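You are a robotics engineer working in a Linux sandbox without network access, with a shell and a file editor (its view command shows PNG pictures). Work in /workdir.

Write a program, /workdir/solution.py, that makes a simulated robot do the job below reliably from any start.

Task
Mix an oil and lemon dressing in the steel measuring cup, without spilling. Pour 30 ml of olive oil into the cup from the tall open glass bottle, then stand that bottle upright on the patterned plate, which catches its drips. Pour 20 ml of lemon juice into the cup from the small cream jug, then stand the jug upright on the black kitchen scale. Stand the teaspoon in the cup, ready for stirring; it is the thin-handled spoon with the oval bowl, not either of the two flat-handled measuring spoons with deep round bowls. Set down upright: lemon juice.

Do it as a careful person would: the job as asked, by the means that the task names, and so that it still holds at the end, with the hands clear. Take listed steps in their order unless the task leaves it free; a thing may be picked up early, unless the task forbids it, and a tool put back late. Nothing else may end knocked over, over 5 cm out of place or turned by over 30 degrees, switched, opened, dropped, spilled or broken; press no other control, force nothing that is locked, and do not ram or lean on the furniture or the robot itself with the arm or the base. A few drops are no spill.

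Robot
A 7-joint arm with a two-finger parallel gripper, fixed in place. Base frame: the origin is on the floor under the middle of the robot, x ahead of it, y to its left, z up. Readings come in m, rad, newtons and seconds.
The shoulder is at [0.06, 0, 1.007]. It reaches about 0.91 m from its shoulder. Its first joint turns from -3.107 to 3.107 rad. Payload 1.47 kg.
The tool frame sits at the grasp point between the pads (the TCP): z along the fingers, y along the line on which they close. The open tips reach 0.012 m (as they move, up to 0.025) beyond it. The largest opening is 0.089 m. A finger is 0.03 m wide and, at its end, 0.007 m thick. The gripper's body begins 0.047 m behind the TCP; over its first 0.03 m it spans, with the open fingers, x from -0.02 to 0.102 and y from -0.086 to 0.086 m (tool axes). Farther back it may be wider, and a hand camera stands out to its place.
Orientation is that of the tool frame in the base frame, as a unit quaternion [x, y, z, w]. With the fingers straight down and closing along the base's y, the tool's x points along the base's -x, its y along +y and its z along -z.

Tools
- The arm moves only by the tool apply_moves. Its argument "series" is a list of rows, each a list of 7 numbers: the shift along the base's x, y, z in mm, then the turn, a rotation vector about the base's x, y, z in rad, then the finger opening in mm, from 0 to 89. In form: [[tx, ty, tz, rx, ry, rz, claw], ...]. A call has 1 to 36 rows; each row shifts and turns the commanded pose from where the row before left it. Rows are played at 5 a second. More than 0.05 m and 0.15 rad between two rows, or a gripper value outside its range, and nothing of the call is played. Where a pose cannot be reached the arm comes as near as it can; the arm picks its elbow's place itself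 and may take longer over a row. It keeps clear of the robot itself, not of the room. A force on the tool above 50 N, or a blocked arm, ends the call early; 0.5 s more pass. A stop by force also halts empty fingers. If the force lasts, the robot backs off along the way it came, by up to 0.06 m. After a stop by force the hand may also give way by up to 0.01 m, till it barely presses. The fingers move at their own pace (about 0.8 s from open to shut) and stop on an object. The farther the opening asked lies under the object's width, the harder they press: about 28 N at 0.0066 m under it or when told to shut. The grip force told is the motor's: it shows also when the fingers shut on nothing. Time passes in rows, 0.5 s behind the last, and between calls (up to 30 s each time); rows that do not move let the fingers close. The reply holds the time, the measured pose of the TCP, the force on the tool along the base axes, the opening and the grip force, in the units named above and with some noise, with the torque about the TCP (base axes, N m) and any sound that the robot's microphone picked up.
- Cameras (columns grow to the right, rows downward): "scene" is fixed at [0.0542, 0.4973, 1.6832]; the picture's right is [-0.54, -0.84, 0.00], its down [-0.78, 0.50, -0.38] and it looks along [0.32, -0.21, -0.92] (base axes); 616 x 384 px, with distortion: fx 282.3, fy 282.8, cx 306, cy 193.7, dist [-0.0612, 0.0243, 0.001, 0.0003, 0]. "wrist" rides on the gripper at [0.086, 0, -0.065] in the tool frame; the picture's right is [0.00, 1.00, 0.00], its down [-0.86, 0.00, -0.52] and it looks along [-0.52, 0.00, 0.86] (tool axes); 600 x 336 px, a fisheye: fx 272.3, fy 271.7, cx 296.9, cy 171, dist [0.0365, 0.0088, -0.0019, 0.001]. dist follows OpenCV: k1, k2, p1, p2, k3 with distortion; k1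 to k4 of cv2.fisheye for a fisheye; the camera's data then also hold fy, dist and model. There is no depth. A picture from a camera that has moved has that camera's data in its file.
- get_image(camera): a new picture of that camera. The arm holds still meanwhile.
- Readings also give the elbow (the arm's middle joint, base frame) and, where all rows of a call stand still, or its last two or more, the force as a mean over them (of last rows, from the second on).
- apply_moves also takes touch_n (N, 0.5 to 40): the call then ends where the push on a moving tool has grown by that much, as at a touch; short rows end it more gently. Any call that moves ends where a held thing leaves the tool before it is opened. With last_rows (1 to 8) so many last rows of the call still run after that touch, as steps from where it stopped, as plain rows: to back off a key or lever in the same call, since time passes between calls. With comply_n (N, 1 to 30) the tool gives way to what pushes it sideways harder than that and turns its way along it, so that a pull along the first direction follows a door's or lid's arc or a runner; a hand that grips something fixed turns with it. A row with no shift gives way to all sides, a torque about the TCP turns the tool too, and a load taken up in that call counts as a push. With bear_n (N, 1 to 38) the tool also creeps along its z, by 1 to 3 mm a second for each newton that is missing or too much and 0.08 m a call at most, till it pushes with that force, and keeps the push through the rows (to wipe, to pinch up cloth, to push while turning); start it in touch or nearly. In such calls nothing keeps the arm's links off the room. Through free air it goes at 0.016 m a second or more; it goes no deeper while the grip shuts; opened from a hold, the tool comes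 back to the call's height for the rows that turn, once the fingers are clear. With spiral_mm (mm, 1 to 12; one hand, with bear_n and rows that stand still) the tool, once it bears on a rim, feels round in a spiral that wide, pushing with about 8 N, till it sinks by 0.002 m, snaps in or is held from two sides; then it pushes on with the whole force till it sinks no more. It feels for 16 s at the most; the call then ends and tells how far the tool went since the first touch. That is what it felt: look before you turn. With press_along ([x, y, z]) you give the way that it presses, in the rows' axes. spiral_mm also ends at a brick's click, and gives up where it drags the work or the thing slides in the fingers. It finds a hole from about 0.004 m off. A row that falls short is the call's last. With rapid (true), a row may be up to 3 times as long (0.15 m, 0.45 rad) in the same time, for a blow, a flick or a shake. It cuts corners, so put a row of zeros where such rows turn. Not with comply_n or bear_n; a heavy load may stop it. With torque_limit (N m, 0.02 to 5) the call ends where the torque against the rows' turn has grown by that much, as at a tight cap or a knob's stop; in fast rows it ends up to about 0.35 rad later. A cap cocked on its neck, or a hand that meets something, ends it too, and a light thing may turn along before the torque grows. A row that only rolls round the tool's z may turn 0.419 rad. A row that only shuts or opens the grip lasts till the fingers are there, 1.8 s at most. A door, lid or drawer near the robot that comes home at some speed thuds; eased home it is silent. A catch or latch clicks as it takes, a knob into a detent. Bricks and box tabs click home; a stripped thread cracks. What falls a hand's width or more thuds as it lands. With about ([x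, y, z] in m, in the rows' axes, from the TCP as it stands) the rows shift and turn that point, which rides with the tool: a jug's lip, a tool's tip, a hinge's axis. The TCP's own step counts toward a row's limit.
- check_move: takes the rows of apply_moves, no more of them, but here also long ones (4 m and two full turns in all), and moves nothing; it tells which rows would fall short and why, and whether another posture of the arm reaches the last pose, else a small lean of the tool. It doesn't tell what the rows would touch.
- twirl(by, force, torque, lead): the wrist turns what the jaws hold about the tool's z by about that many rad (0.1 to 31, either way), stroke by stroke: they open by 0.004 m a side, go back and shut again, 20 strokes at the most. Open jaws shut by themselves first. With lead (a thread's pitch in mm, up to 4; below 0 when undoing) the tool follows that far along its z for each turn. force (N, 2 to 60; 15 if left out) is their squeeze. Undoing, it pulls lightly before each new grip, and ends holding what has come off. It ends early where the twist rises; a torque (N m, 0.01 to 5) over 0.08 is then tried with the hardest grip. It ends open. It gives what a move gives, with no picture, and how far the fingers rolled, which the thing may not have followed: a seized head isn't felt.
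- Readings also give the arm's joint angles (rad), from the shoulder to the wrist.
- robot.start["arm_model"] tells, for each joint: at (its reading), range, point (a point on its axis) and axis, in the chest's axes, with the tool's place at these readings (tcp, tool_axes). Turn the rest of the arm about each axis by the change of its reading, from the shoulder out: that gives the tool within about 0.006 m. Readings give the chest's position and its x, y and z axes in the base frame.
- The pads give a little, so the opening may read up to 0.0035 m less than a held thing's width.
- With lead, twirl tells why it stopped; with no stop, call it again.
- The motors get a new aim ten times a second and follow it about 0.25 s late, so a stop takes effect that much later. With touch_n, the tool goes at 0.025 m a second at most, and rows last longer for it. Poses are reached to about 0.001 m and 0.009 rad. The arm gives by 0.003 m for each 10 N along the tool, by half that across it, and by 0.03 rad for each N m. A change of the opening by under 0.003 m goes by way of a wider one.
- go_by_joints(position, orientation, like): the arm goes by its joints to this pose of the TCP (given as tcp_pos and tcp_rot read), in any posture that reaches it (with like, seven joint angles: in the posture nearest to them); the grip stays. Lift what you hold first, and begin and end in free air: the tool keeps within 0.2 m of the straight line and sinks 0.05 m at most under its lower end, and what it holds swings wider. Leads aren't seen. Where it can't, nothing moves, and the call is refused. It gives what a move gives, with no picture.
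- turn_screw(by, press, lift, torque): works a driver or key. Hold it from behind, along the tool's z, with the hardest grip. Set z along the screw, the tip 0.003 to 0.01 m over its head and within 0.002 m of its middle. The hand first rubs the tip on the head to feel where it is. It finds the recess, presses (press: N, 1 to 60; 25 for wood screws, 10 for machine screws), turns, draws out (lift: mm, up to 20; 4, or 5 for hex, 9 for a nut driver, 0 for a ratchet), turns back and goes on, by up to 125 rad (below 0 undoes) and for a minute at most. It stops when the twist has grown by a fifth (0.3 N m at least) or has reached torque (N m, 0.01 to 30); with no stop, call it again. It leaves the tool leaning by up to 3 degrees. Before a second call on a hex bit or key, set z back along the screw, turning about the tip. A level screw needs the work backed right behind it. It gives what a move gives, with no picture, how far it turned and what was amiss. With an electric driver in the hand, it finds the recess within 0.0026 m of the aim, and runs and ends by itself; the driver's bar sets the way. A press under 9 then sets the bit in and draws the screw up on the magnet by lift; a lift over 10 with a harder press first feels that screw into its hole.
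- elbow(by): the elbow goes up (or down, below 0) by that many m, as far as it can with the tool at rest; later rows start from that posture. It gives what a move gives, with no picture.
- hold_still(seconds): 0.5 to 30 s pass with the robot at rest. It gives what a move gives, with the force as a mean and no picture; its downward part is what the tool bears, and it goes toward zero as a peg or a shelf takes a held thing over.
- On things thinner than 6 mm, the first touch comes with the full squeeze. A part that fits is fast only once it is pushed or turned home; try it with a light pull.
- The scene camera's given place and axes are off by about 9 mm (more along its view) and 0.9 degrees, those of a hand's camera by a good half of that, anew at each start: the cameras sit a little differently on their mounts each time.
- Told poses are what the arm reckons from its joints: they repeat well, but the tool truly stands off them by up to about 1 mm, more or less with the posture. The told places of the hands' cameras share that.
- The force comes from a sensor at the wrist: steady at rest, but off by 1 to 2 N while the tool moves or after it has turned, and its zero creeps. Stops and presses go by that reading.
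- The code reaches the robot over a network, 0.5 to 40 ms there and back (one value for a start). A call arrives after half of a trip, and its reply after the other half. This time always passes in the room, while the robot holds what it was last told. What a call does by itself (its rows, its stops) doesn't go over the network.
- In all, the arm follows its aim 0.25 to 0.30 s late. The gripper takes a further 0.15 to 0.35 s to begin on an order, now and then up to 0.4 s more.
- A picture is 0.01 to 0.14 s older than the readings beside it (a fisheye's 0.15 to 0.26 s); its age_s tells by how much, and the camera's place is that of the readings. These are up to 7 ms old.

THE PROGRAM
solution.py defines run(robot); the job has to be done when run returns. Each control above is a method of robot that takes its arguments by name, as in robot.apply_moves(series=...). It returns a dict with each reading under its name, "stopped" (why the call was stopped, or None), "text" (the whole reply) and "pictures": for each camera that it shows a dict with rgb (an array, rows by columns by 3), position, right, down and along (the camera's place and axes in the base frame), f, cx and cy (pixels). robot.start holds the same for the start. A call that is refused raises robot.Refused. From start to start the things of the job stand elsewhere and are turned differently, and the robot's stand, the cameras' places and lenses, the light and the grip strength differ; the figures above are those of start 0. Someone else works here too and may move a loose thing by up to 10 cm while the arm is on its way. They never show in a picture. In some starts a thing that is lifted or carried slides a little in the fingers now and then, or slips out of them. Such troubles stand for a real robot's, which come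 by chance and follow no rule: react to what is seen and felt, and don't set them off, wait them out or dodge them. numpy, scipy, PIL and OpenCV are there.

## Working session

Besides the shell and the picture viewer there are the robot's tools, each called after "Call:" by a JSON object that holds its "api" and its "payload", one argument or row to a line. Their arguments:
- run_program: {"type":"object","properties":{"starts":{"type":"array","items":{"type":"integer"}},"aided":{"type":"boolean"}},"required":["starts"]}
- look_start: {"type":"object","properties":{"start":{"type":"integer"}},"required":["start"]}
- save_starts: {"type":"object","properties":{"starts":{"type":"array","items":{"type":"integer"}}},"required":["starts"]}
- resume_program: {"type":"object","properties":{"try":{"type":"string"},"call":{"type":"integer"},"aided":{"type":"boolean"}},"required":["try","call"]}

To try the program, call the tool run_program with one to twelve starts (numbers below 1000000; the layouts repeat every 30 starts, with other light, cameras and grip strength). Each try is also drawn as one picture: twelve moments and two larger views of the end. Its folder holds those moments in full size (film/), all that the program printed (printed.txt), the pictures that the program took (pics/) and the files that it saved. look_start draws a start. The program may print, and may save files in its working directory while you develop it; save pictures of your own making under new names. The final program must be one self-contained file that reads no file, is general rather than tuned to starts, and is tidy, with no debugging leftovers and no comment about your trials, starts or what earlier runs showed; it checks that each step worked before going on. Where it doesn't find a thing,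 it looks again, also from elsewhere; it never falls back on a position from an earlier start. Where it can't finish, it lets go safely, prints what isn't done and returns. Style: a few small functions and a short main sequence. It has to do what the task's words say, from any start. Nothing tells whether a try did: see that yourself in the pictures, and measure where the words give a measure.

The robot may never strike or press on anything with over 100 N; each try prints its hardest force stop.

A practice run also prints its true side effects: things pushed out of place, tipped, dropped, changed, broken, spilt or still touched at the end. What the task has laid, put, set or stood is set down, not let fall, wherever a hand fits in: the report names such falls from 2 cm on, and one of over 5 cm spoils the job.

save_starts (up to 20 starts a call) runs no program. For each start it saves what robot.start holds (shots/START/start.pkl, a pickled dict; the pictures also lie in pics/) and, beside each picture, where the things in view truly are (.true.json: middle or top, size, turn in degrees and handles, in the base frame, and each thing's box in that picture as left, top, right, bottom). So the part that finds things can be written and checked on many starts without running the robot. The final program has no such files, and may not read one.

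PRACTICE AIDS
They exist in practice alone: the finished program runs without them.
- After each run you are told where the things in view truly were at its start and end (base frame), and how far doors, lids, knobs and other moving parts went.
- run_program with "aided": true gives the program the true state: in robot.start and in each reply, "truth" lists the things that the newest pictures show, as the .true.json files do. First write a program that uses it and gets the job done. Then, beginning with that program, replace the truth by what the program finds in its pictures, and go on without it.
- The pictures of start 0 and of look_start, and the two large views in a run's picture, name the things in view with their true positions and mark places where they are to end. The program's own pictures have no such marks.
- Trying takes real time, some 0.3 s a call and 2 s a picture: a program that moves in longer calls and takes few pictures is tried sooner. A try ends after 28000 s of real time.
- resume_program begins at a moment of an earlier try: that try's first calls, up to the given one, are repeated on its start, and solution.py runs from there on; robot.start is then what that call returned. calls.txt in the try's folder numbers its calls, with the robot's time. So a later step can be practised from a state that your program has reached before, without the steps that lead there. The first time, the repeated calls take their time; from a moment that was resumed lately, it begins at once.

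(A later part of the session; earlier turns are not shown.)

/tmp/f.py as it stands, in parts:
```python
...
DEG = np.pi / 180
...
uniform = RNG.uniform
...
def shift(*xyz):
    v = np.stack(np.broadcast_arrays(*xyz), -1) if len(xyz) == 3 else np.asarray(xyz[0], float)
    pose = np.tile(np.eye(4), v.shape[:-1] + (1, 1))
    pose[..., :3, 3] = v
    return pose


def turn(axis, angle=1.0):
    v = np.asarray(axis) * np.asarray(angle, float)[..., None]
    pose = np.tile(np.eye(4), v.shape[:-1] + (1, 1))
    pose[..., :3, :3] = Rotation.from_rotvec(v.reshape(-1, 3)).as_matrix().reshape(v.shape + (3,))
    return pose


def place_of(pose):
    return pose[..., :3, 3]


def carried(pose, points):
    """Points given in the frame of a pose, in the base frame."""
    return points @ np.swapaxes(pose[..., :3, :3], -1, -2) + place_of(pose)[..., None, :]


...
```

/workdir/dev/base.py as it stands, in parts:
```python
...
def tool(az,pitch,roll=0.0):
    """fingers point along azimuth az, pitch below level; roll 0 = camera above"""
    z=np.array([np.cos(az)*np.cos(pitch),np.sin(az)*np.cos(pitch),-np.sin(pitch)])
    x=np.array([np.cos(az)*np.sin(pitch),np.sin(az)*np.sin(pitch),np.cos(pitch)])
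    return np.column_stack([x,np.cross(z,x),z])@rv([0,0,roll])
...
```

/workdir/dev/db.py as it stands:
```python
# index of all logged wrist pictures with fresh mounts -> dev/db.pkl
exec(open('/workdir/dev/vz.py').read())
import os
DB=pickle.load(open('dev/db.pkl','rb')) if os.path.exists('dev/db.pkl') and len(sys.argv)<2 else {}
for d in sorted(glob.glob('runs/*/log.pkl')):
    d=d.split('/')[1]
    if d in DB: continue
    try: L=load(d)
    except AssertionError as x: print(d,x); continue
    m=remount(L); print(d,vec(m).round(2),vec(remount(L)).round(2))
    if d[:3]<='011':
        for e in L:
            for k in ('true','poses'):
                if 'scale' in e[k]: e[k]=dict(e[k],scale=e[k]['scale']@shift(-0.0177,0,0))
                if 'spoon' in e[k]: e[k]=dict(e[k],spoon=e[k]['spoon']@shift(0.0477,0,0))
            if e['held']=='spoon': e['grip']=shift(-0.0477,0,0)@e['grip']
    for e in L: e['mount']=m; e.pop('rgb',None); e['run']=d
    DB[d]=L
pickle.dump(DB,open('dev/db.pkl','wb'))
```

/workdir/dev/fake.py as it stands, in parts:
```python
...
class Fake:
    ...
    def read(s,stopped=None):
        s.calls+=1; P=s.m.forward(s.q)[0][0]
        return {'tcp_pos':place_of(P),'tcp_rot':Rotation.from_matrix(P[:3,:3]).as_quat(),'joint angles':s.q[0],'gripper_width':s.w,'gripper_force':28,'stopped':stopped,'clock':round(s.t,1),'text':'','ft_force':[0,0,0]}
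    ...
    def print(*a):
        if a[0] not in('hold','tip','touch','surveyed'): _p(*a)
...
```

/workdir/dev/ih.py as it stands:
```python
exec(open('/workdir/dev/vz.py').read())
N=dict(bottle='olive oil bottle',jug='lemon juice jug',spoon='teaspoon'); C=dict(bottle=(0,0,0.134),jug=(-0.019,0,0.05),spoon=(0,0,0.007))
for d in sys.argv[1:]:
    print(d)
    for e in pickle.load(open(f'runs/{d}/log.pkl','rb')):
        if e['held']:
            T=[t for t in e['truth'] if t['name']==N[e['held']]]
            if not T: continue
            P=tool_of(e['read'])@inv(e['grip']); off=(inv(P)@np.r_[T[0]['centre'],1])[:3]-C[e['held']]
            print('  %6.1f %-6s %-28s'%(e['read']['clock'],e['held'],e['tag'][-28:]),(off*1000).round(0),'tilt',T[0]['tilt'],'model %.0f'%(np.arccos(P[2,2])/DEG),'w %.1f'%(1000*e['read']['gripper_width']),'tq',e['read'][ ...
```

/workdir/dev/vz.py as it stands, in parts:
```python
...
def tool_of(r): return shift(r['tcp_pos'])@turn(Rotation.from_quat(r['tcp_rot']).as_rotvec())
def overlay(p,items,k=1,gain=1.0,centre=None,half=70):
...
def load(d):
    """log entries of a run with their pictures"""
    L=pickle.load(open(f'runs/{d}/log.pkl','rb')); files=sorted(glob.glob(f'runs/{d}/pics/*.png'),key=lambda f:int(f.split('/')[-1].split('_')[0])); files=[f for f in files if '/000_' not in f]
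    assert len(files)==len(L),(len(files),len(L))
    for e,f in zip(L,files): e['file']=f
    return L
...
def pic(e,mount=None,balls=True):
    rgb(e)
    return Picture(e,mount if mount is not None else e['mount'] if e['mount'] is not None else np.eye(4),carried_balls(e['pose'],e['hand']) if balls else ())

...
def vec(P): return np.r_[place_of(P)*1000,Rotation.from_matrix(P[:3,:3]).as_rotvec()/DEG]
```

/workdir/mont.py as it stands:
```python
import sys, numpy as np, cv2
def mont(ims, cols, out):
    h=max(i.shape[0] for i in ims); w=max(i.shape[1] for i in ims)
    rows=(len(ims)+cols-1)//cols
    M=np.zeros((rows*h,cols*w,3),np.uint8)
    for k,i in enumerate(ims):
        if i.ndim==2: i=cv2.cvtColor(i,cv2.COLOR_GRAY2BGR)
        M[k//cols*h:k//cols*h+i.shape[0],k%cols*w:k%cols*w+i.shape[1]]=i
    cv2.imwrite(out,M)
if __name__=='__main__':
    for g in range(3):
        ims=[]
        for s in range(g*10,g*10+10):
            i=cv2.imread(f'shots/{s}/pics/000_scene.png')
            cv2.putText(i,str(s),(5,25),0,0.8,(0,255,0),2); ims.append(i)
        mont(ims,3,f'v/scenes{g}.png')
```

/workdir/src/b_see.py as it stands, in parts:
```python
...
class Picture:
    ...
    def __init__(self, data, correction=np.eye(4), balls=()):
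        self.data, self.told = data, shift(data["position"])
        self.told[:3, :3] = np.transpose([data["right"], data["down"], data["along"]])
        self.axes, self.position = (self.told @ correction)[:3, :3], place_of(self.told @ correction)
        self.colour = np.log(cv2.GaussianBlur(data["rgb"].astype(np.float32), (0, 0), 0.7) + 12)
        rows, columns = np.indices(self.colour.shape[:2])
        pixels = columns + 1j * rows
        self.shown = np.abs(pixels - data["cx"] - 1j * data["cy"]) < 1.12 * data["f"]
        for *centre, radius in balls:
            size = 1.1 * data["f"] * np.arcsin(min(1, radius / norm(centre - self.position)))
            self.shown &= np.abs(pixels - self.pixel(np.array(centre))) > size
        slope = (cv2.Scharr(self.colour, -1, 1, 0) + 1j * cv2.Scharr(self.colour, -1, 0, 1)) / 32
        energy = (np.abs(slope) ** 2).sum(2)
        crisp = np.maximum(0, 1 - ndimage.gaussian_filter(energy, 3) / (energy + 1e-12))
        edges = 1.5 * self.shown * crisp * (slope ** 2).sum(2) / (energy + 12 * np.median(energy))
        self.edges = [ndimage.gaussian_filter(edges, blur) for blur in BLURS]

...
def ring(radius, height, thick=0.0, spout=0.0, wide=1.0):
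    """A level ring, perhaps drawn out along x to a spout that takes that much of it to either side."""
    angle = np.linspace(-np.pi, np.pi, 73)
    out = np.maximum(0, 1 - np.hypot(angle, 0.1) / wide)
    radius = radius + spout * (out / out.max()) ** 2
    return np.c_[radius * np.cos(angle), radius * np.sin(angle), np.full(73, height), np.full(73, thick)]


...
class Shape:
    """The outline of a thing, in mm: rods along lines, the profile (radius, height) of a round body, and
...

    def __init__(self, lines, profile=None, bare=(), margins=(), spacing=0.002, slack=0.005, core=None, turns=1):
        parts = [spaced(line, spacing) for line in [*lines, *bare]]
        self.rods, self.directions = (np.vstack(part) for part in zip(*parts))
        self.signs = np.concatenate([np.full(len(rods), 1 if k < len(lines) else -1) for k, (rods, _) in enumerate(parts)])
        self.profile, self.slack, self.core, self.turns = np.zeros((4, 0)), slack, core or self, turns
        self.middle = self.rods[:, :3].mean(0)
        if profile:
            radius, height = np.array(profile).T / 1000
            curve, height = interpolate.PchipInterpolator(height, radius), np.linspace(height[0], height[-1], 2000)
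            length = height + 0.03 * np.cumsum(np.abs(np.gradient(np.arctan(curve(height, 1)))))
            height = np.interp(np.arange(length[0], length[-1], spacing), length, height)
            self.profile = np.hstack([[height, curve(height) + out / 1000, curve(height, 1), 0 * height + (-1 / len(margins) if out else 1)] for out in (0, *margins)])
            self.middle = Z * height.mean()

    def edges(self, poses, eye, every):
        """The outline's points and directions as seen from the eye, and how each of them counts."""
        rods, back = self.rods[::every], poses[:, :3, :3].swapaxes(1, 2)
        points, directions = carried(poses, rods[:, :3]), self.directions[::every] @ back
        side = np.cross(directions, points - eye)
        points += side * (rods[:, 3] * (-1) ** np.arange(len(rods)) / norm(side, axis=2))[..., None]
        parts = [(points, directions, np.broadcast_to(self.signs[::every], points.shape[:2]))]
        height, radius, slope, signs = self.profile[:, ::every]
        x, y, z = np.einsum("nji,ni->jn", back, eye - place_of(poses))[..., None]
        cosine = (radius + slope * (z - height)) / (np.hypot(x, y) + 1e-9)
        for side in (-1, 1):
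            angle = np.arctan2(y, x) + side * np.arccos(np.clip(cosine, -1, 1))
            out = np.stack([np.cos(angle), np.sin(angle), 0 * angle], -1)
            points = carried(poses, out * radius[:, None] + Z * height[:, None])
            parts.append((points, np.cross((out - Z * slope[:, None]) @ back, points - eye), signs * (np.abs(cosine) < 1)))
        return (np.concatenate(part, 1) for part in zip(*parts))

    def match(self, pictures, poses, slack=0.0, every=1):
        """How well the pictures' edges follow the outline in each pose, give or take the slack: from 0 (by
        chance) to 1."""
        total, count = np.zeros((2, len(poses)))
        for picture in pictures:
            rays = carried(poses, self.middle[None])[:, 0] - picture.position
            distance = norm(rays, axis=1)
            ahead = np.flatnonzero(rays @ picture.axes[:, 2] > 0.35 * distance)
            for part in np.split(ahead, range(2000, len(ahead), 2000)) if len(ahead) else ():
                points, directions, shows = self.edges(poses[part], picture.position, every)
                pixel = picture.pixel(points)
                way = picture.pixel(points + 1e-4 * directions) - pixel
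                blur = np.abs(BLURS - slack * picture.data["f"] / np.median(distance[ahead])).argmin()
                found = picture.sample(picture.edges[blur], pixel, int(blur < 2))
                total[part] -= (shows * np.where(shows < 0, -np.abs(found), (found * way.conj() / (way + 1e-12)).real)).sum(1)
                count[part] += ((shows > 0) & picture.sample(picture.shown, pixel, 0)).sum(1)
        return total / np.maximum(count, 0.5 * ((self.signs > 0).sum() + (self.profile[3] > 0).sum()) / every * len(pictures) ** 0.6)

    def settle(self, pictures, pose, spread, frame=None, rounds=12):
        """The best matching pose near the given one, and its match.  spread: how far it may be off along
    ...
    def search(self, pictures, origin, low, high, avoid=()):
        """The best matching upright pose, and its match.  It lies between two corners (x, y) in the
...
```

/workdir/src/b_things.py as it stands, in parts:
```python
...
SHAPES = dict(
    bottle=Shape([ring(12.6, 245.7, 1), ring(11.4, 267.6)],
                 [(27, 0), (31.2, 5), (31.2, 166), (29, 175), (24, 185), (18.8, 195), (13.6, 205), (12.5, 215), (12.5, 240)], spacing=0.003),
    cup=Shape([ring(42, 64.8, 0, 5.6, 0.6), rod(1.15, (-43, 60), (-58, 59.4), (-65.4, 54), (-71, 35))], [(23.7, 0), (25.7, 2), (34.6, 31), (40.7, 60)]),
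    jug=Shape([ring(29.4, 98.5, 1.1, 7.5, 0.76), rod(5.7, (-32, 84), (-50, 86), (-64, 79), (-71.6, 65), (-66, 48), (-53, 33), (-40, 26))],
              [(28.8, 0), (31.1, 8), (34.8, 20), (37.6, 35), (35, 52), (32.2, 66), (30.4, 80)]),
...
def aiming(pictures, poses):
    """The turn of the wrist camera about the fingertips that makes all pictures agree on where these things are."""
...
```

```bash
cd /workdir && sed -i 's/^    m=remount(L); print.*/    if not L: continue\n    m=remount(L); print(d,vec(m).round(2))/' dev/db.py && OMP_NUM_THREADS=1 python3 dev/db.py 2>&1 | tail -30
cat > dev/t_match.py <<'E'
# true-pose match and best false match per shape, for variants of the edge measure
exec(open('/workdir/dev/vz.py').read())
DB=pickle.load(open('dev/db.pkl','rb')); RAD=dict(scale=.09,bowl=.13,plate=.0,jug=.06,cup=.06,salt=.07,bottle=.04,spoon=0)
exec(sys.argv[1])
runs=[d for d in DB if d[:3] in('012','013','014')]; part=eval(sys.argv[2]); bad=0
for d in runs[part]:
    L=DB[d]; V=L[:9]; P=[pic(e) for e in V]; T=dict(L[-1]['true'])
    T['bowl']=T['scale']@shift(-0.185,-0.47,0); out=[]; av=[]; F={}; t=time.time()
    for n in RAD:
        sh=SHAPES[n]
        pose,m=sh.search(P,shift(0,0,.9),(-.1,-1),(1.05,1)) if n=='scale' else sh.search(P,F['scale'],(-.66,-.65),(.12,.5),av)
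        F[n]=pose
        if n=='plate':
            a=aiming(P,F); P=[pic(e,e['mount']@a) for e in V]; pose,m=sh.settle(P,pose,[.004,.004,0,0,0,0])
        av.append((*pose[:2,3],RAD[n],1.0)); v=vec(inv(T[n])@pose) if n in T else np.zeros(6)
        wrong=norm(v[:3])>9 or (abs(v[5])>12 and n in('cup','jug','scale','spoon'))
        out.append('%s %.2f'%(n,m)+(' !!(%.2f) %.0fmm %.0fd'%(sh.settle(P,T[n],[.003,.003,0,0,0,.03])[1],norm(v[:3]),v[5]) if wrong else '')); bad+=wrong
    print(d[4:],' | '.join(out),'%.0fs'%(time.time()-t),flush=True)
    for e in V: e.pop('rgb')
print('bad',bad)
E
sed -i 's/        edges = 1.5 \* self.shown \* crisp \* (slope/        edges = self.shown * (1.5 * crisp if CRISP else 1) * (slope/; s/^BLURS = /CRISP = 1\nBLURS = /' src/b_see.py
(OMP_NUM_THREADS=1 python3 dev/t_match.py "CRISP=0" "slice(0,29,2)" > /tmp/m0.txt 2>&1 &); OMP_NUM_THREADS=1 timeout 570 python3 dev/t_match.py "CRISP=1" "slice(0,29,2)" > /tmp/m1.txt 2>&1; sleep 5; cat /tmp/m0.txt /tmp/m1.txt
```

```text
012_start10 [-7.8  -4.6  -1.19  0.1   0.04  0.14]
012_start11 [ -4.2    2.31 -11.38  -0.    -0.09  -0.02]
012_start30 [-0.22  5.53 -3.3  -0.17 -0.09 -0.11]
012_start31 [ 2.21 -3.17  4.09  0.11  0.11 -0.11]
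012_start32 [ 0.49  1.11 14.06 -0.17  0.08  0.17]
012_start34 [ 0.82  0.48 -4.88  0.02 -0.05 -0.06]
012_start35 [ 2.91 -0.87  6.07  0.35  0.48  0.3 ]
012_start36 [-2.69 -3.86 -1.44  0.13 -0.08 -0.  ]
012_start37 [-0.81  0.13  4.16  0.07  0.02  0.24]
012_start38 [ 1.55 -0.63 -2.21  0.09 -0.03 -0.15]
012_start39 [ 4.81  5.03 -1.09  0.09 -0.02 -0.21]
013_start12 [ 1.09  5.53  1.45 -0.04 -0.11 -0.31]
013_start13 [ 3.44 -3.69  4.14  0.04  0.02  0.  ]
013_start14 [-1.54 -1.21 11.99 -0.05 -0.01  0.11]
013_start15 [ 1.62  3.9   1.97 -0.05 -0.11 -0.19]
013_start16 [ 3.67  1.57  2.02 -0.08 -0.04  0.26]
013_start17 [ 0.65 -1.32  9.98  0.02 -0.   -0.  ]
013_start18 [-1.66  1.08 -0.84 -0.02 -0.16 -0.04]
013_start19 [ 0.7   4.7   2.76 -0.1  -0.09 -0.17]
013_start20 [-0.63 -2.53  7.15  0.11 -0.16 -0.04]
013_start21 [-1.38 -0.29 13.65 -0.03  0.06  0.17]
013_start22 [ 2.61 -5.13 -4.8   0.07  0.13  0.07]
013_start33 [ 1.44 -1.58 -1.45  0.13  0.04 -0.13]
014_start23 [  7.92  -1.93 -11.68  -0.1    0.08   0.19]
014_start24 [ 1.48 -1.1   7.35 -0.15 -0.26 -0.49]
014_start25 [-1.93  5.47  7.23 -0.15  0.02  0.  ]
014_start26 [ 5.33 -1.3  -8.82 -0.02  0.08 -0.11]
014_start27 [-2.51 -2.72 -3.12  0.24 -0.34 -0.3 ]
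014_start29 [-3.15 -5.1   4.66 -0.22 -0.22 -0.3 ]
Still running in the background as job /tmp/bash_jobs.1000/f91b2c2b808b (pid 5888).
```

```bash
sleep 45; cat /tmp/m0.txt /tmp/m1.txt
```

```text
start10 scale 0.70 | bowl 0.70 | plate 0.62 | jug 0.50 | cup 0.57 | salt 0.51 | bottle 0.66 | spoon 0.44 !!(0.33) 339mm -110d 41s
start30 scale 0.62 | bowl 0.66 | plate 0.59 | jug 0.63 | cup 0.47 | salt 0.41 | bottle 0.43 | spoon 0.46 40s
start32 scale 0.72 | bowl 0.70 | plate 0.58 | jug 0.54 | cup 0.56 | salt 0.49 | bottle 0.53 | spoon 0.40 43s
start35 scale 0.56 !!(0.56) 3mm -179d | bowl 0.16 !!(0.53) 438mm 99d | plate 0.18 !!(0.54) 301mm 154d | jug 0.23 !!(0.55) 869mm -95d | cup 0.23 !!(0.51) 691mm 104d | salt 0.43 | bottle 0.20 !!(0.50) 579mm 89d | spoon 0.44 !!(0.28) 298mm 84d 37s
start37 scale 0.66 !!(0.61) 7mm 179d | bowl 0.15 !!(0.42) 549mm -21d | plate 0.21 !!(0.40) 396mm 56d | jug 0.22 !!(0.31) 699mm -163d | cup 0.28 !!(0.48) 681mm 162d | salt 0.19 | bottle 0.17 !!(0.48) 566mm 21d | spoon 0.42 !!(0.17) 496mm -136d 37s
start39 scale 0.69 !!(0.65) 9mm -180d | bowl 0.14 !!(0.51) 708mm -164d | plate 0.16 !!(0.51) 456mm -66d | jug 0.24 !!(0.62) 900mm -174d | cup 0.22 !!(0.39) 930mm 115d | salt 0.37 | bottle 0.15 !!(0.54) 645mm 67d | spoon 0.37 !!(0.33) 703mm -84d 37s
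start13 scale 0.58 !!(0.53) 7mm -180d | bowl 0.12 !!(0.46) 1047mm -22d | plate 0.48 | jug 0.16 !!(0.58) 627mm 92d | cup 0.22 !!(0.50) 759mm -158d | salt 0.15 | bottle 0.07 !!(0.50) 686mm -170d | spoon 0.32 !!(0.33) 457mm 92d 36s
start15 scale 0.57 | bowl 0.59 | plate 0.52 | jug 0.53 | cup 0.47 | salt 0.53 | bottle 0.39 | spoon 0.44 !!(0.37) 313mm -102d 43s
start17 scale 0.71 | bowl 0.62 | plate 0.61 | jug 0.44 | cup 0.59 | salt 0.59 | bottle 0.73 | spoon 0.48 41s
start19 scale 0.65 | bowl 0.65 | plate 0.61 | jug 0.48 | cup 0.49 | salt 0.49 | bottle 0.65 | spoon 0.47 41s
start21 scale 0.75 | bowl 0.76 | plate 0.63 | jug 0.54 | cup 0.53 | salt 0.46 | bottle 0.55 | spoon 0.48 !!(0.44) 402mm 133d 45s
start33 scale 0.76 | bowl 0.68 | plate 0.63 | jug 0.61 | cup 0.52 | salt 0.48 | bottle 0.68 | spoon 0.49 39s
start24 scale 0.56 !!(0.50) 14mm -180d | bowl 0.11 !!(0.37) 442mm 88d | plate 0.21 !!(0.46) 235mm -83d | jug 0.16 !!(0.51) 921mm -78d | cup 0.22 !!(0.47) 503mm -20d | salt 0.18 | bottle 0.12 !!(0.48) 360mm -146d | spoon 0.42 !!(0.37) 490mm -171d 34s
start26 scale 0.63 !!(0.63) 5mm 180d | bowl 0.15 !!(0.54) 868mm 59d | plate 0.22 !!(0.58) 318mm 163d | jug 0.25 !!(0.51) 900mm -31d | cup 0.26 !!(0.49) 693mm 167d | salt 0.45 | bottle 0.32 !!(0.47) 563mm -11d | spoon 0.27 !!(0.34) 332mm 112d 37s
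start29 scale 0.68 | bowl 0.59 | plate 0.58 | jug 0.54 | cup 0.50 | salt 0.45 | bottle 0.54 | spoon 0.50 41s
bad 44
start10 scale 0.43 | bowl 0.50 | plate 0.51 | jug 0.28 | cup 0.38 | salt 0.25 | bottle 0.39 | spoon 0.38 !!(0.26) 353mm 88d 42s
start30 scale 0.37 | bowl 0.46 | plate 0.50 | jug 0.48 | cup 0.32 | salt 0.23 | bottle 0.28 | spoon 0.35 40s
start32 scale 0.44 | bowl 0.49 | plate 0.46 | jug 0.29 | cup 0.36 | salt 0.24 | bottle 0.27 | spoon 0.34 !!(0.28) 636mm -165d 43s
start35 scale 0.31 !!(0.30) 8mm -180d | bowl 0.08 !!(0.37) 229mm 62d | plate 0.03 !!(0.22) 191mm 146d | jug 0.16 !!(0.21) 843mm 50d | cup 0.13 !!(0.18) 584mm -76d | salt 0.18 | bottle 0.10 !!(0.11) 466mm -178d | spoon 0.30 !!(0.09) 339mm -77d 37s
start37 scale 0.47 !!(0.41) 10mm -179d | bowl 0.11 !!(0.30) 779mm 80d | plate 0.15 !!(0.27) 383mm 94d | jug 0.14 !!(0.18) 898mm -100d | cup 0.18 !!(0.28) 437mm -179d | salt 0.12 | bottle 0.12 !!(0.26) 1009mm -101d | spoon 0.21 !!(0.16) 726mm -128d 37s
start39 scale 0.52 !!(0.44) 10mm 180d | bowl 0.08 !!(0.31) 230mm 47d | plate 0.07 !!(0.35) 214mm 1d | jug 0.17 !!(0.35) 901mm -160d | cup 0.14 !!(0.26) 699mm 99d | salt 0.14 | bottle 0.15 !!(0.23) 581mm -66d | spoon 0.29 !!(0.23) 704mm -82d 36s
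start13 scale 0.34 !!(0.31) 9mm 180d | bowl 0.09 !!(0.29) 877mm 3d | plate 0.41 | jug 0.10 !!(0.39) 601mm 128d | cup 0.11 !!(0.41) 372mm 142d | salt 0.10 | bottle 0.06 !!(0.29) 692mm 34d | spoon 0.28 !!(0.26) 455mm -165d 36s
start15 scale 0.32 | bowl 0.40 | plate 0.40 | jug 0.29 | cup 0.33 | salt 0.27 | bottle 0.21 | spoon 0.37 !!(0.24) 313mm -101d 44s
start17 scale 0.46 | bowl 0.47 | plate 0.53 | jug 0.26 | cup 0.42 | salt 0.31 | bottle 0.53 | spoon 0.37 40s
start19 scale 0.40 | bowl 0.44 | plate 0.56 | jug 0.31 | cup 0.38 | salt 0.28 | bottle 0.43 | spoon 0.45 41s
start21 scale 0.55 | bowl 0.58 | plate 0.57 | jug 0.31 | cup 0.36 | salt 0.26 | bottle 0.33 | spoon 0.36 !!(0.35) 435mm 137d 45s
start33 scale 0.47 | bowl 0.50 | plate 0.54 | jug 0.46 | cup 0.38 | salt 0.26 | bottle 0.40 | spoon 0.41 38s
start24 scale 0.33 !!(0.28) 15mm 180d | bowl 0.07 !!(0.26) 231mm 67d | plate 0.07 !!(0.26) 227mm 73d | jug 0.11 !!(0.24) 916mm 72d | cup 0.13 !!(0.23) 663mm 43d | salt 0.10 | bottle 0.07 !!(0.24) 369mm 134d | spoon 0.24 !!(0.19) 440mm -9d 31s
start26 scale 0.40 | bowl 0.37 | plate 0.54 | jug 0.33 | cup 0.39 | salt 0.25 | bottle 0.32 | spoon 0.32 39s
```

```bash
cd /workdir && cat > /tmp/a.py <<'E'
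exec(open('/workdir/dev/vz.py').read()); CRISP=0
DB=pickle.load(open('dev/db.pkl','rb')); ims=[]
runs=[d for d in DB if d[:3] in('012','013','014')]
R={n:np.array([vec(inv(DB[d][-1]['true']['scale'])@DB[d][-1]['true'][n])[:2] for d in runs]) for n in('spoon','cup','jug','bottle','plate')}
for n,v in R.items(): print(n,v.min(0),v.max(0))
for d in ('012_start10','013_start15','013_start21','012_start37'):
    L=DB[d]; T=dict(L[-1]['true']); T['bowl']=T['scale']@shift(-0.185,-0.47,0); P=[pic(e) for e in L[:9]]
    a=aiming(P,{n:SHAPES[n].settle(P,T[n],[.006,.006,0,0,0,.02])[0] for n in('scale','bowl','plate')}); P=[pic(e,e['mount']@a) for e in L[:9]]
    sh=SHAPES['spoon']; av=[(*T[n][:2,3],r,1) for n,r in dict(scale=.09,bowl=.13,jug=.06,cup=.06,bottle=.04).items()]
    for pose,m in (sh.search(P,T['scale'],(-.66,-.65),(.12,.5),av),sh.settle(P,T['spoon'],[.003,.003,0,0,0,.03])):
        print(d,m,vec(inv(T['scale'])@pose).round(),[round(sh.match([p],pose[None])[0],2) for p in P])
        Q=sorted(P,key=lambda p:-sh.match([p],pose[None])[0])[:2]
        for p in Q: ims.append(overlay(p,[(sh,pose,(0,255,0))],3,1,place_of(pose@shift(-.04,0,0)),70))
mont(ims,4,'v/s.png')
E
OMP_NUM_THREADS=1 python3 /tmp/a.py
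```

```text
spoon [-393.7775 -310.3596] [ -64.6291 -103.8869]
cup [-562.8644 -250.9977] [-371.2787  113.6121]
jug [-588.4287   61.8142] [-375.8713  385.3224]
bottle [-570.6128 -521.1377] [-324.3 -164. ]
plate [-287.3     171.1198] [-89.0731 351.    ]
012_start10 0.43901247951917244 [108. -14.   0.  -0.  -0. -99.] [np.float64(-0.01), np.float64(0.0), np.float64(0.45), np.float64(0.0), np.float64(-0.01), np.float64(0.0), np.float64(0.44), np.float64(0.0), np.float64(0.0)]
012_start10 0.3319343236172741 [-116. -268.    0.    0.    0.   10.] [np.float64(0.35), np.float64(-0.06), np.float64(0.4), np.float64(0.0), np.float64(0.45), np.float64(0.35), np.float64(0.27), np.float64(0.19), np.float64(0.0)]
013_start15 0.44508803360910065 [ 109.   -9.    0.   -0.   -0. -100.] [np.float64(0.0), np.float64(0.0), np.float64(0.45), np.float64(0.0), np.float64(0.0), np.float64(0.0), np.float64(0.44), np.float64(0.0), np.float64(0.0)]
013_start15 0.370264747736543 [ -62. -270.    0.    0.    0.    2.] [np.float64(0.41), np.float64(0.43), np.float64(0.42), np.float64(0.0), np.float64(0.43), np.float64(0.4), np.float64(0.3), np.float64(0.21), np.float64(0.0)]
013_start21 0.4629761820061553 [107.  -7.   0.  -0.  -0. -99.] [np.float64(0.0), np.float64(0.0), np.float64(0.44), np.float64(0.0), np.float64(0.0), np.float64(0.0), np.float64(0.48), np.float64(0.0), np.float64(0.0)]
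013_start21 0.4417264795811266 [-152. -287.    0.    0.    0.  -34.] [np.float64(0.0), np.float64(0.12), np.float64(0.42), np.float64(0.41), np.float64(0.62), np.float64(0.0), np.float64(0.52), np.float64(0.5), np.float64(0.51)]
012_start37 0.45580480016366987 [103.  13.   0.   0.   0.  99.] [np.float64(0.48), np.float64(0.0), np.float64(0.0), np.float64(0.0), np.float64(0.43), np.float64(0.0), np.float64(0.0), np.float64(0.0), np.float64(0.0)]
012_start37 0.29734747534218736 [-284. -294.    0.   -0.   -0. -122.] [np.float64(0.46), np.float64(0.3), np.float64(0.37), np.float64(0.13), np.float64(0.26), np.float64(0.26), np.float64(0.0), np.float64(0.0), np.float64(0.0)]
```

View /workdir/v/s.png

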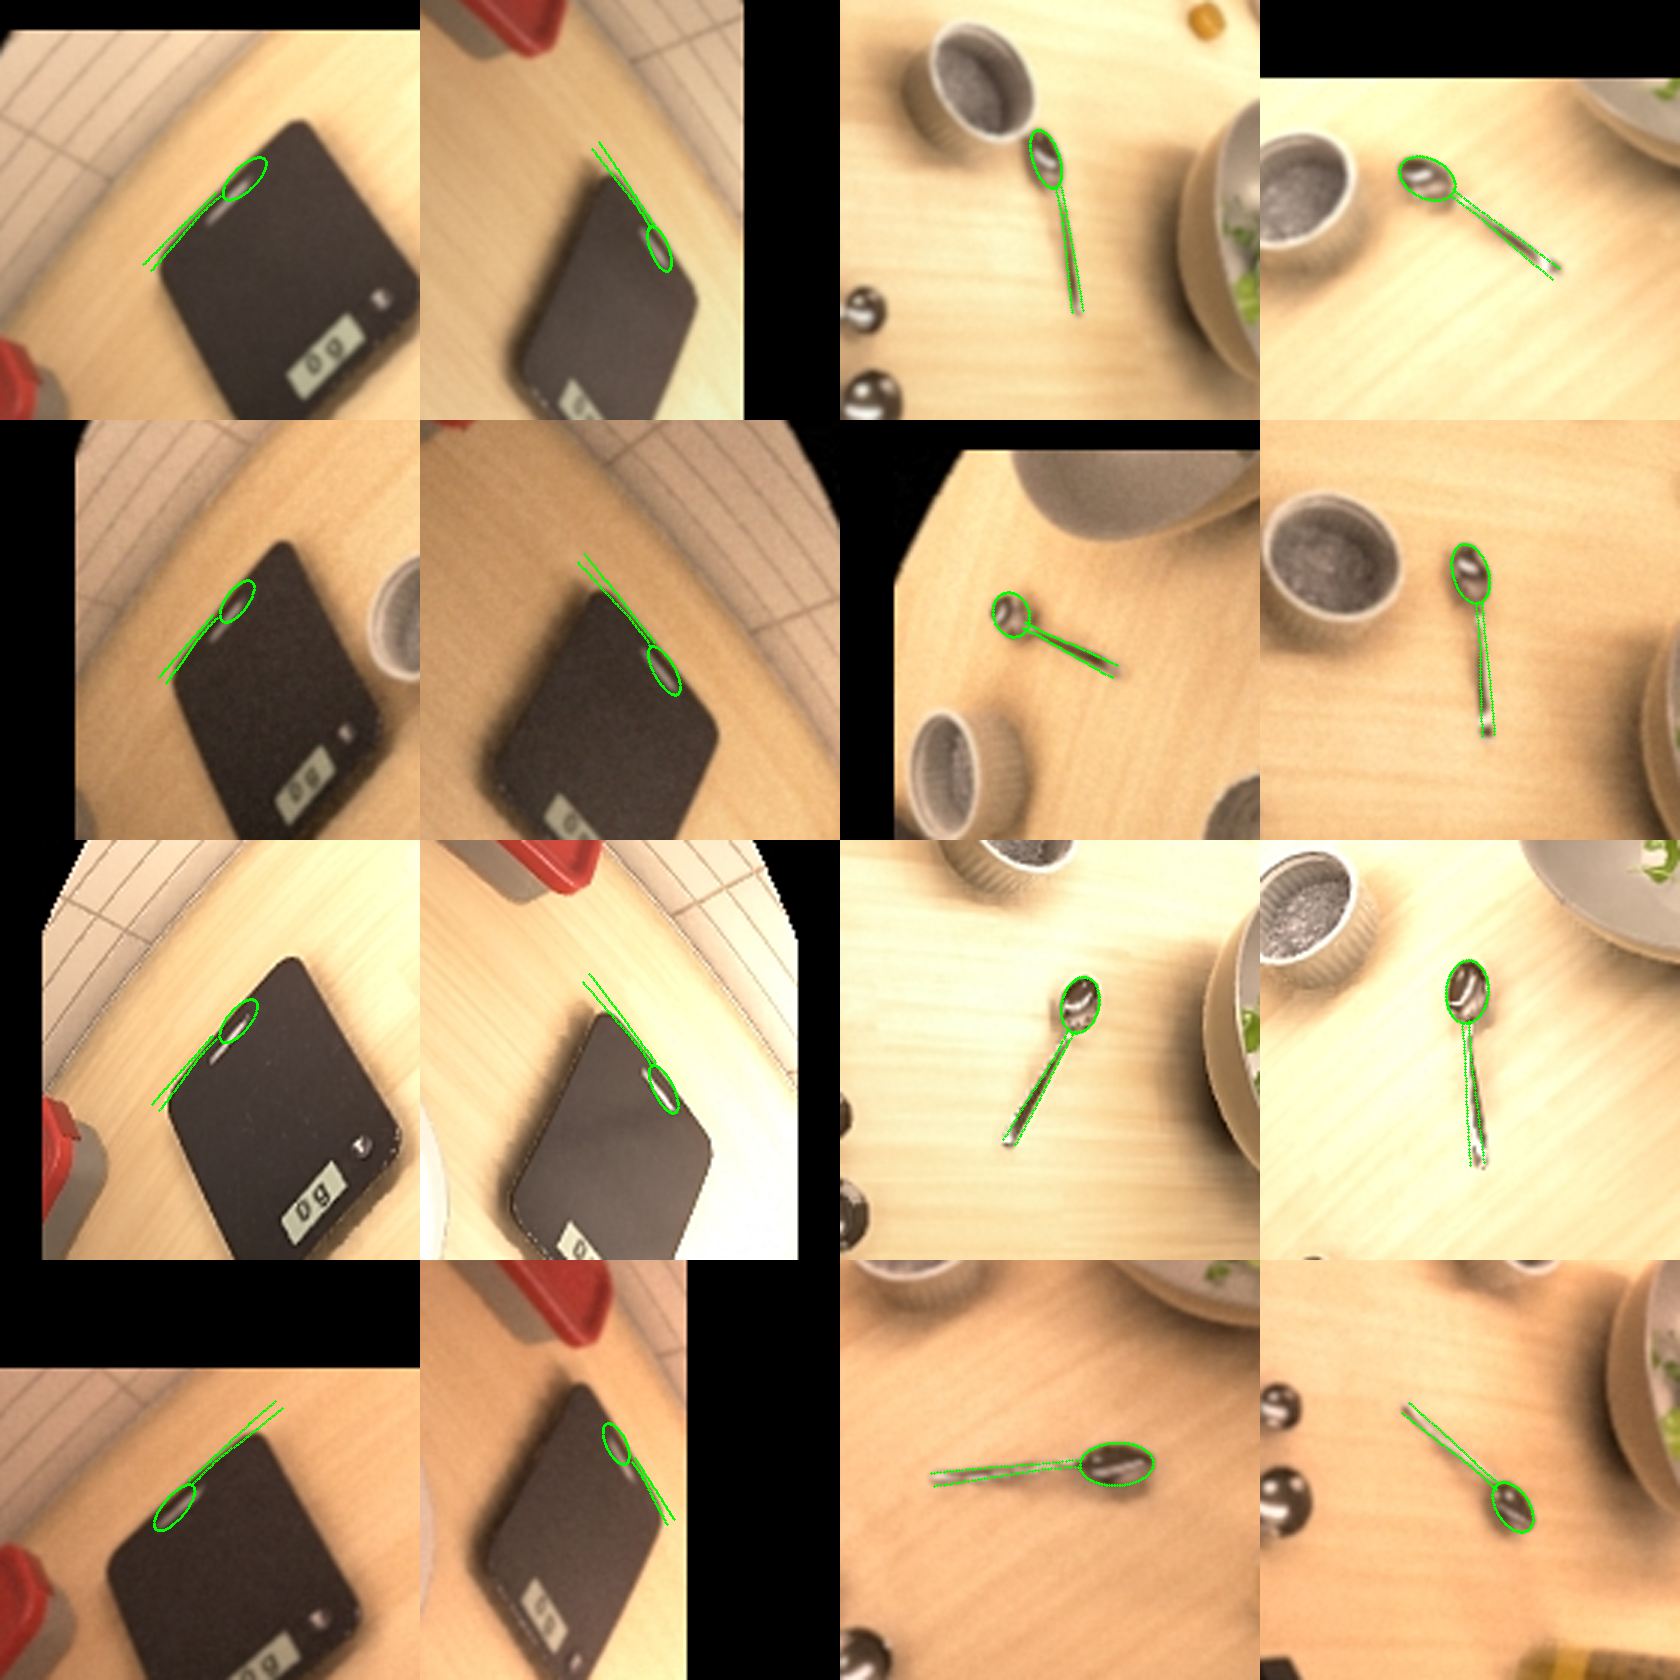

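```bash
cd /workdir && cat > dev/t_hb.py <<'E'
exec(open('/workdir/dev/vz.py').read())
exec(sys.argv[1])
DB=pickle.load(open('dev/db.pkl','rb'))
PR=[(31.1,110),(31.1,166),(30.7,170),(29.2,175),(24,185),(18.65,195),(13.75,205),(12.6,210),(12.1,220),(12.1,240)]
GOLD=[ring(12.9,245.7,1.4)]
V=dict(plain=Shape(GOLD,PR,spacing=.0012),m1=Shape(GOLD,PR,margins=(1.0,),spacing=.0012),m2=Shape(GOLD,PR,margins=(0.9,1.8),spacing=.0012),m3=Shape(GOLD,PR,margins=(0.9,1.6,2.4),spacing=.0012))
D={}
for d in [d for d in DB if d[:3]=='009']:
    D[d]=[(e,pic(e,balls=False)) for e in DB[d] if e['held']=='bottle' and e['cam']=='wrist']
    D[d]=[x for k,x in enumerate(D[d]) if k not in(3,5)]
    for e,p in D[d]: p.colour=None; e.pop('rgb'); p.edges=[x.astype('c8') for x in p.edges[:3]]+[None]*2
def test(sh,verbose=False):
    out=[]; t=time.time()
    for d in D:
        g0=D[d][0][0]['grip']
        for e,p in D[d]:
            T=[t for t in e['truth'] if t['name']=='olive oil bottle']; tool=tool_of(e['read'])
            if not T: continue
            s,a=np.mgrid[-2:50:2.,-12:12.1:1.].reshape(2,-1)
            poses=tool@turn(Y,a*DEG)@inv(e['grip'])@shift(0,0,-s/1000)
            m=sh.match([p],poses,.0003,2); R=[]
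            for k in np.argsort(-m)[:3]:
                R.append(sh.settle([p],poses[k],[.001,.0005,.0004,.003,.01,0],tool,7))
            P,mm=max(R,key=lambda r:r[1]); g=inv(P)@tool
            err=(carried(P,np.array([(0,0,0.134)]))[0]-T[0]['centre'])*1000
            piv=vec(inv(tool)@P@e['grip'])[4]; m0=sh.settle([p],tool@inv(e['grip']),[.0005,.0005,.0004,.003,.002,0],tool,7)[1]
            out.append([norm(err),np.arccos(P[2,2])/DEG-T[0]['tilt'],mm,piv,d[9:] in('2','4','5','10','11','13')])
            if verbose: print(d,'%-14s'%e['tag'][-14:],'m %.2f (%.2f) z %.0f piv %.1f'%(mm,m0,g[2,3]*1000,piv),'err',err.round(),'tilt %.1f'%(np.arccos(P[2,2])/DEG),T[0]['tilt'])
    out=np.array(out); o=out[out[:,4]>0]
    return 'err pct %s tilt %s match %.2f | still: pivot %s t %.0f'%(np.percentile(out[:,0],[50,90,97,100]).round(1),np.percentile(abs(out[:,1]),[50,90,100]).round(1),out[:,2].mean(),np.percentile(abs(o[:,3]),[50,90,100]).round(1),time.time()-t)
for k in sys.argv[2:]: print(k,test(V[k.strip('+')],'+' in k),flush=True)
E
(OMP_NUM_THREADS=1 python3 dev/t_hb.py CRISP=0 plain m1 m2 m3 > /tmp/h0.txt 2>&1 &) ; OMP_NUM_THREADS=1 python3 dev/t_hb.py CRISP=1 plain m1 m2 m3; sleep 3; cat /tmp/h0.txt
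```

```text
Traceback (most recent call last):
  File "/workdir/dev/t_hb.py", line 31, in <module>
    for k in sys.argv[2:]: print(k,test(V[k.strip('+')],'+' in k),flush=True)
                                   ~~~~^^^^^^^^^^^^^^^^^^^^^^^^^^
  File "/workdir/dev/t_hb.py", line 23, in test
    R.append(sh.settle([p],poses[k],[.001,.0005,.0004,.003,.01,0],tool,7))
             ~~~~~~~~~^^^^^^^^^^^^^^^^^^^^^^^^^^^^^^^^^^^^^^^^^^^^^^^^^^^
  File "<string>", line 125, in settle
  File "<string>", line 112, in match
  File "<string>", line 41, in sample
RuntimeError: input and output rank must be > 0Traceback (most recent call last):
  File "/workdir/dev/t_hb.py", line 31, in <module>
    for k in sys.argv[2:]: print(k,test(V[k.strip('+')],'+' in k),flush=True)
                                   ~~~~^^^^^^^^^^^^^^^^^^^^^^^^^^
  File "/workdir/dev/t_hb.py", line 23, in test
    R.append(sh.settle([p],poses[k],[.001,.0005,.0004,.003,.01,0],tool,7))
             ~~~~~~~~~^^^^^^^^^^^^^^^^^^^^^^^^^^^^^^^^^^^^^^^^^^^^^^^^^^^
  File "<string>", line 125, in settle
  File "<string>", line 112, in match
  File "<string>", line 41, in sample
    raise RuntimeError('input and output rank must be > 0')
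RuntimeError: input and output rank must be > 0
```

```bash
cd /workdir && sed -i "s/for x in p.edges\[:3\]\]+\[None\]\*2/for x in p.edges]/; s/if k not in(3,5)/if k not in(3,5,6)/" dev/t_hb.py
(OMP_NUM_THREADS=1 python3 dev/t_hb.py CRISP=0 plain m1 m2 m3 > /tmp/h0.txt 2>&1 &) ; OMP_NUM_THREADS=1 python3 dev/t_hb.py CRISP=1 plain m1 m2 m3; sleep 3; cat /tmp/h0.txt
```

```text
plain err pct [ 2.2  4.8 24.7 44.7] tilt [ 0.5  2.  10.4] match 0.40 | still: pivot [0.7 2.2 5.4] t 13
m1 err pct [ 2.3  5.3 27.4 45.8] tilt [0.5 3.1 8.8] match 0.32 | still: pivot [1.  3.4 5.2] t 24
m2 err pct [ 2.2  5.1 25.8 48.1] tilt [0.4 1.7 5.8] match 0.34 | still: pivot [0.9 2.  3. ] t 36
m3 err pct [ 2.2  4.3 16.4 45.8] tilt [0.3 2.  6.9] match 0.34 | still: pivot [0.7 2.  3.3] t 52
plain err pct [ 2.2  4.   7.7 44.7] tilt [ 0.4  1.6 11. ] match 0.59 | still: pivot [0.9 2.  2.4] t 14
m1 err pct [ 2.2  5.   9.4 47.7] tilt [ 0.4  1.8 18.9] match 0.36 | still: pivot [1.  1.8 2.3] t 23
m2 err pct [ 2.3  4.7  9.  47.9] tilt [ 0.4  2.3 19.5] match 0.37 | still: pivot [0.7 2.1 5.6] t 36
m3 err pct [ 2.2  4.3  9.1 44.3] tilt [ 0.4  1.5 19.8] match 0.37 | still: pivot [0.7 1.8 2.4] t 52
```

```bash
cd /workdir && cat > dev/t_hj.py <<'E'
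exec(open('/workdir/dev/vz.py').read())
exec(sys.argv[1])
DB=pickle.load(open('dev/db.pkl','rb')); name='jug'
H=[(-42,0,88.3,6.5),(-52,0,85.9,6),(-63.8,0,79,5.7),(-69.5,0,68,5.7),(-68.4,0,55,5.7)]
V=dict(base=Shape([ring(30.6,99.2,0,8.5,0.75),H],spacing=0.0015),
 bare=Shape([ring(30.6,99.2,0,8.5,0.75),H],bare=[ring(31.7,99.2,0,8.5,0.75)],spacing=0.0015),
 rod=Shape([ring(29.4,98.6,1.05,8.5,0.75),H],spacing=0.001), old=SHAPES['jug'])
D={}
for d in ['011_start%d'%s for s in (1,3,4,7,9,15,22,27)]:
    D[d]=[(e,pic(e,balls=False)) for e in DB[d] if e['held']==name and e['cam']=='wrist' and 'turn_jug' not in e['tag']]
    for e,p in D[d]: p.colour=None; e.pop('rgb'); p.edges=[x.astype('c8') for x in p.edges]
def test(sh,verbose=False):
    out=[]; t=time.time()
    for d in D:
        g=None
        for e,p in D[d]:
            T=[t for t in e['truth'] if t['name']=='lemon juice jug']; tool=tool_of(e['read'])
            if g is None:
                g=e['grip']; R=[sh.settle([p],tool@inv(g),[.001,.001,.0005,.002,.002,.02],None,14) for _ in range(2)]; g0=inv(R[0][0])@tool
            else:
                P=tool@inv(g0); F=P@shift(0,0,g0[2,3]); c=uniform((-.012,-.3,-.04,-.1),(.001,.3,.14,.1),(3000,4))
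                poses=F@turn(c[:,1:])@shift(0,0,c[:,0])@inv(F)@P; m=sh.match([p],poses,.0004,2)
                R=[sh.settle([p],poses[k],[.0002,.0002,.001,.02,.02,.02],poses[k]@shift(0,0,g0[2,3]-c[k,0]),9) for k in np.argsort(-m)[:4]]
            P,m=max(R,key=lambda r:r[1]); g=inv(P)@tool
            if T: out.append([*((carried(P,np.array([(-0.0186,0,0.05)]))[0]-T[0]['centre'])*1000),np.arccos(P[2,2])/DEG-T[0]['tilt'],m,'dose' in e['tag']])
            if T and verbose: print(d,'%-14s m %.2f (%.2f)'%(e['tag'][-14:],m,sh.match([p],(tool@inv(g0))[None])[0]),'tcp',(place_of(g)*1000).round(1),'rot',vec(g0@inv(g))[3:].round(1),np.round(out[-1][:4],1),'w %.1f'%(e['read']['gripper_width']*1000))
    out=np.array(out); o=out[out[:,5]>0]
    return 'all rms %s | dose mean %s sd %s max %.1f t %.0f'%(np.sqrt((out[:,:5]**2).mean(0)).round(2),o[:,:5].mean(0).round(2),o[:,:4].std(0).round(2),np.abs(o[:,3]).max(),time.time()-t)
for k in sys.argv[2:]: print(k,test(V[k.strip('+')],'+' in k),flush=True)
E
(OMP_NUM_THREADS=1 python3 dev/t_hj.py CRISP=0 base bare rod old > /tmp/h0.txt 2>&1 &) ; OMP_NUM_THREADS=1 python3 dev/t_hj.py CRISP=1 base bare rod old; sleep 3; cat /tmp/h0.txt
```

```text
base all rms [1.38 1.32 1.96 2.29 0.49] | dose mean [ 0.22 -0.3   2.26  2.15  0.52] sd [1.08 0.74 1.01 1.24] max 4.7 t 14
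bare all rms [1.46 1.41 2.03 2.8  0.43] | dose mean [ 0.1  -0.23  2.14  2.48  0.47] sd [1.23 0.93 1.33 1.92] max 7.2 t 25
rod all rms [1.45 1.37 2.85 2.28 0.31] | dose mean [ 0.83 -0.22  3.07  2.01  0.33] sd [1.13 0.94 1.23 1.59] max 5.4 t 19
old all rms [1.48 1.1  2.86 2.3  0.23] | dose mean [0.99 0.13 2.87 1.48 0.26] sd [1.27 0.97 1.36 2.19] max 4.9 t 20
base all rms [1.59 2.03 1.44 3.08 0.67] | dose mean [-0.71 -0.55  1.37  3.21  0.71] sd [1.23 2.11 1.08 1.39] max 5.6 t 14
bare all rms [1.38 1.37 1.88 2.   0.44] | dose mean [ 0.36 -0.45  2.08  1.84  0.47] sd [1.   0.71 0.99 1.2 ] max 6.0 t 24
rod all rms [1.3  1.32 2.21 2.02 0.57] | dose mean [ 0.42 -0.36  2.35  2.08  0.62] sd [0.97 0.72 0.93 1.13] max 4.7 t 19
old all rms [1.38 1.11 2.29 2.19 0.45] | dose mean [ 0.99 -0.13  2.29  1.5   0.49] sd [1.   0.65 1.18 2.01] max 4.5 t 20
```

```bash
cd /workdir && python3 - <<'E'
s=open('src/b_see.py').read()
s=s.replace("CRISP = 1\n","")
s=s.replace('''        crisp = np.maximum(0, 1 - ndimage.gaussian_filter(energy, 3) / (energy + 1e-12))
''','').replace("self.shown * (1.5 * crisp if CRISP else 1) * (slope","self.shown * (slope")
s=s.replace("bare=(), margins=(), spacing","bare=(), spacing")
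s=s.replace("np.zeros((4, 0)), slack","np.zeros((3, 0)), slack")
s=s.replace("np.hstack([[height, curve(height) + out / 1000, curve(height, 1), 0 * height + (-1 / len(margins) if out else 1)] for out in (0, *margins)])","np.array([height, curve(height), curve(height, 1)])")
s=s.replace("height, radius, slope, signs = self","height, radius, slope = self").replace("signs * (np.abs(cosine) < 1)))","np.abs(cosine) < 1))")
s=s.replace("(shows * np.where(shows < 0, -np.abs(found), (found * way.conj() / (way + 1e-12)).real)).sum(1)","np.where(shows < 0, np.abs(found), shows * (found * way.conj() / (way + 1e-12)).real).sum(1)")
s=s.replace("+ (self.profile[3] > 0).sum()) / every","+ self.profile.shape[1]) / every")
open('src/b_see.py','w').write(s)
E
python3 dev/ih.py 009_start{2,3,5,7,9,11,15,22,27} 010_start{0,1,3,4,7,9,13,15,22,27} | grep -E "^0|spoon" | cut -c1-110 | uniq; cat > /tmp/a.py <<'E'
exec(open('/workdir/dev/vz.py').read())
DB=pickle.load(open('dev/db.pkl','rb')); ims=[]
for d in ('010_start3','010_start7','010_start15','010_start27','009_start22'):
    E=[e for e in DB[d] if 'stand_spoon' in e['tag'] and e['cam']=='wrist']
    for e in E[-5:]:
        p=pic(e,balls=False); ims.append(overlay(p,[(SHAPES['spoon'],tool_of(e['read'])@inv(e['grip']),(0,255,0))] if e['held'] else [],1)[:,110:490])
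mont(ims,5,'v/s.png')
E
python3 /tmp/a.py
```

```text
009_start2
   297.2 spoon  stand_spoon/take/check_hold  [-0. -0.  1.] tilt 4 model 0 w 7.9 tq [0.02, -0.02, 0.0]
   303.2 spoon  stand_spoon/find_again       [1. 0. 1.] tilt 14 model 11 w 7.6 tq [0.03, 0.06, 0.01]
   309.7 spoon  stand_spoon                  [ 0. -0.  1.] tilt 54 model 54 w 7.6 tq [0.27, 0.05, 0.05]
   314.9 spoon  stand_spoon                  [-0.  0.  1.] tilt 54 model 54 w 7.6 tq [0.01, -0.03, -0.03]
009_start3
   275.9 spoon  stand_spoon/take/check_hold  [0. 0. 0.] tilt 4 model 0 w 7.9 tq [-0.04, 0.04, 0.01]
   282.0 spoon  stand_spoon/find_again       [-1.  0.  0.] tilt 9 model 6 w 7.9 tq [-0.01, 0.04, 0.0]
   282.0 spoon  stand_spoon/find_again       [0. 1. 0.] tilt 9 model 6 w 7.9 tq [-0.01, 0.04, 0.0]
   288.2 spoon  stand_spoon                  [-0. -0. -0.] tilt 54 model 54 w 7.9 tq [-0.14, -0.02, 0.15]
   293.4 spoon  stand_spoon                  [-0.  1.  0.] tilt 54 model 54 w 7.9 tq [0.04, 0.02, -0.03]
009_start5
009_start7
009_start9
   284.0 spoon  stand_spoon/take/check_hold  [ 1. -1.  1.] tilt 3 model 0 w 7.9 tq [0.0, 0.03, 0.0]
   288.5 spoon  stand_spoon/find_again       [ 0. -1.  2.] tilt 17 model 14 w 7.9 tq [-0.02, 0.04, 0.01]
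   294.7 spoon  stand_spoon                  [-0. -1.  2.] tilt 53 model 54 w 7.9 tq [-0.04, -0.01, -0.02]
   299.9 spoon  stand_spoon                  [-0.  0.  2.] tilt 52 model 54 w 7.9 tq [0.0, 0.03, -0.02]
009_start11
   285.8 spoon  stand_spoon/take/check_hold  [-1.  0.  0.] tilt 2 model 0 w 8.0 tq [-0.01, 0.02, -0.01]
   291.7 spoon  stand_spoon/find_again       [-0.  0.  1.] tilt 10 model 12 w 8.0 tq [-0.03, -0.04, 0.0]
   298.3 spoon  stand_spoon                  [-2. -0.  1.] tilt 54 model 54 w 8.0 tq [-0.04, -0.01, -0.02]
   303.5 spoon  stand_spoon                  [-1. -1.  2.] tilt 54 model 54 w 8.0 tq [0.03, 0.05, -0.02]
009_start15
009_start22
009_start27
   296.1 spoon  stand_spoon/take/check_hold  [ 0. -1.  0.] tilt 7 model 0 w 7.7 tq [0.01, -0.02, -0.01]
   300.7 spoon                               [  27.   37. -126.] tilt 176 model 2 w 0.0 tq [-0.04, 0.09, -0.03
010_start0
010_start1
010_start3
   153.0 spoon  stand_spoon/take             [1. 0. 1.] tilt 2 model 0 w 8.5 tq [0.01, 0.02, 0.0]
   156.0 spoon  stand_spoon/take/check_hold  [ 1. -0.  1.] tilt 2 model 0 w 8.5 tq [-0.02, -0.01, -0.01]
   162.5 spoon  stand_spoon/find_again       [1. 0. 1.] tilt 5 model 5 w 8.5 tq [0.01, 0.0, -0.01]
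   168.9 spoon  stand_spoon                  [ 1.  0. -2.] tilt 57 model 54 w 8.5 tq [-0.16, -0.02, 0.19]
   174.1 spoon  stand_spoon                  [ 1.  0. -1.] tilt 57 model 54 w 8.5 tq [-0.01, -0.01, 0.0]
010_start4
010_start7
   155.6 spoon  stand_spoon/take             [-1. -0. -0.] tilt 1 model 0 w 8.4 tq [-0.03, 0.04, 0.0]
   158.5 spoon  stand_spoon/take/check_hold  [-1.  1. -0.] tilt 2 model 0 w 8.4 tq [0.0, 0.0, 0.01]
   163.4 spoon  stand_spoon/find_again       [-1.  1.  1.] tilt 3 model 4 w 8.4 tq [-0.04, 0.01, 0.01]
   169.8 spoon  stand_spoon                  [-1.  0.  2.] tilt 54 model 54 w 8.4 tq [0.07, -0.05, 0.05]
   174.9 spoon  stand_spoon                  [-1. -0.  1.] tilt 54 model 54 w 8.4 tq [0.0, 0.01, 0.01]
010_start9
010_start13
010_start15
010_start22
010_start27
```

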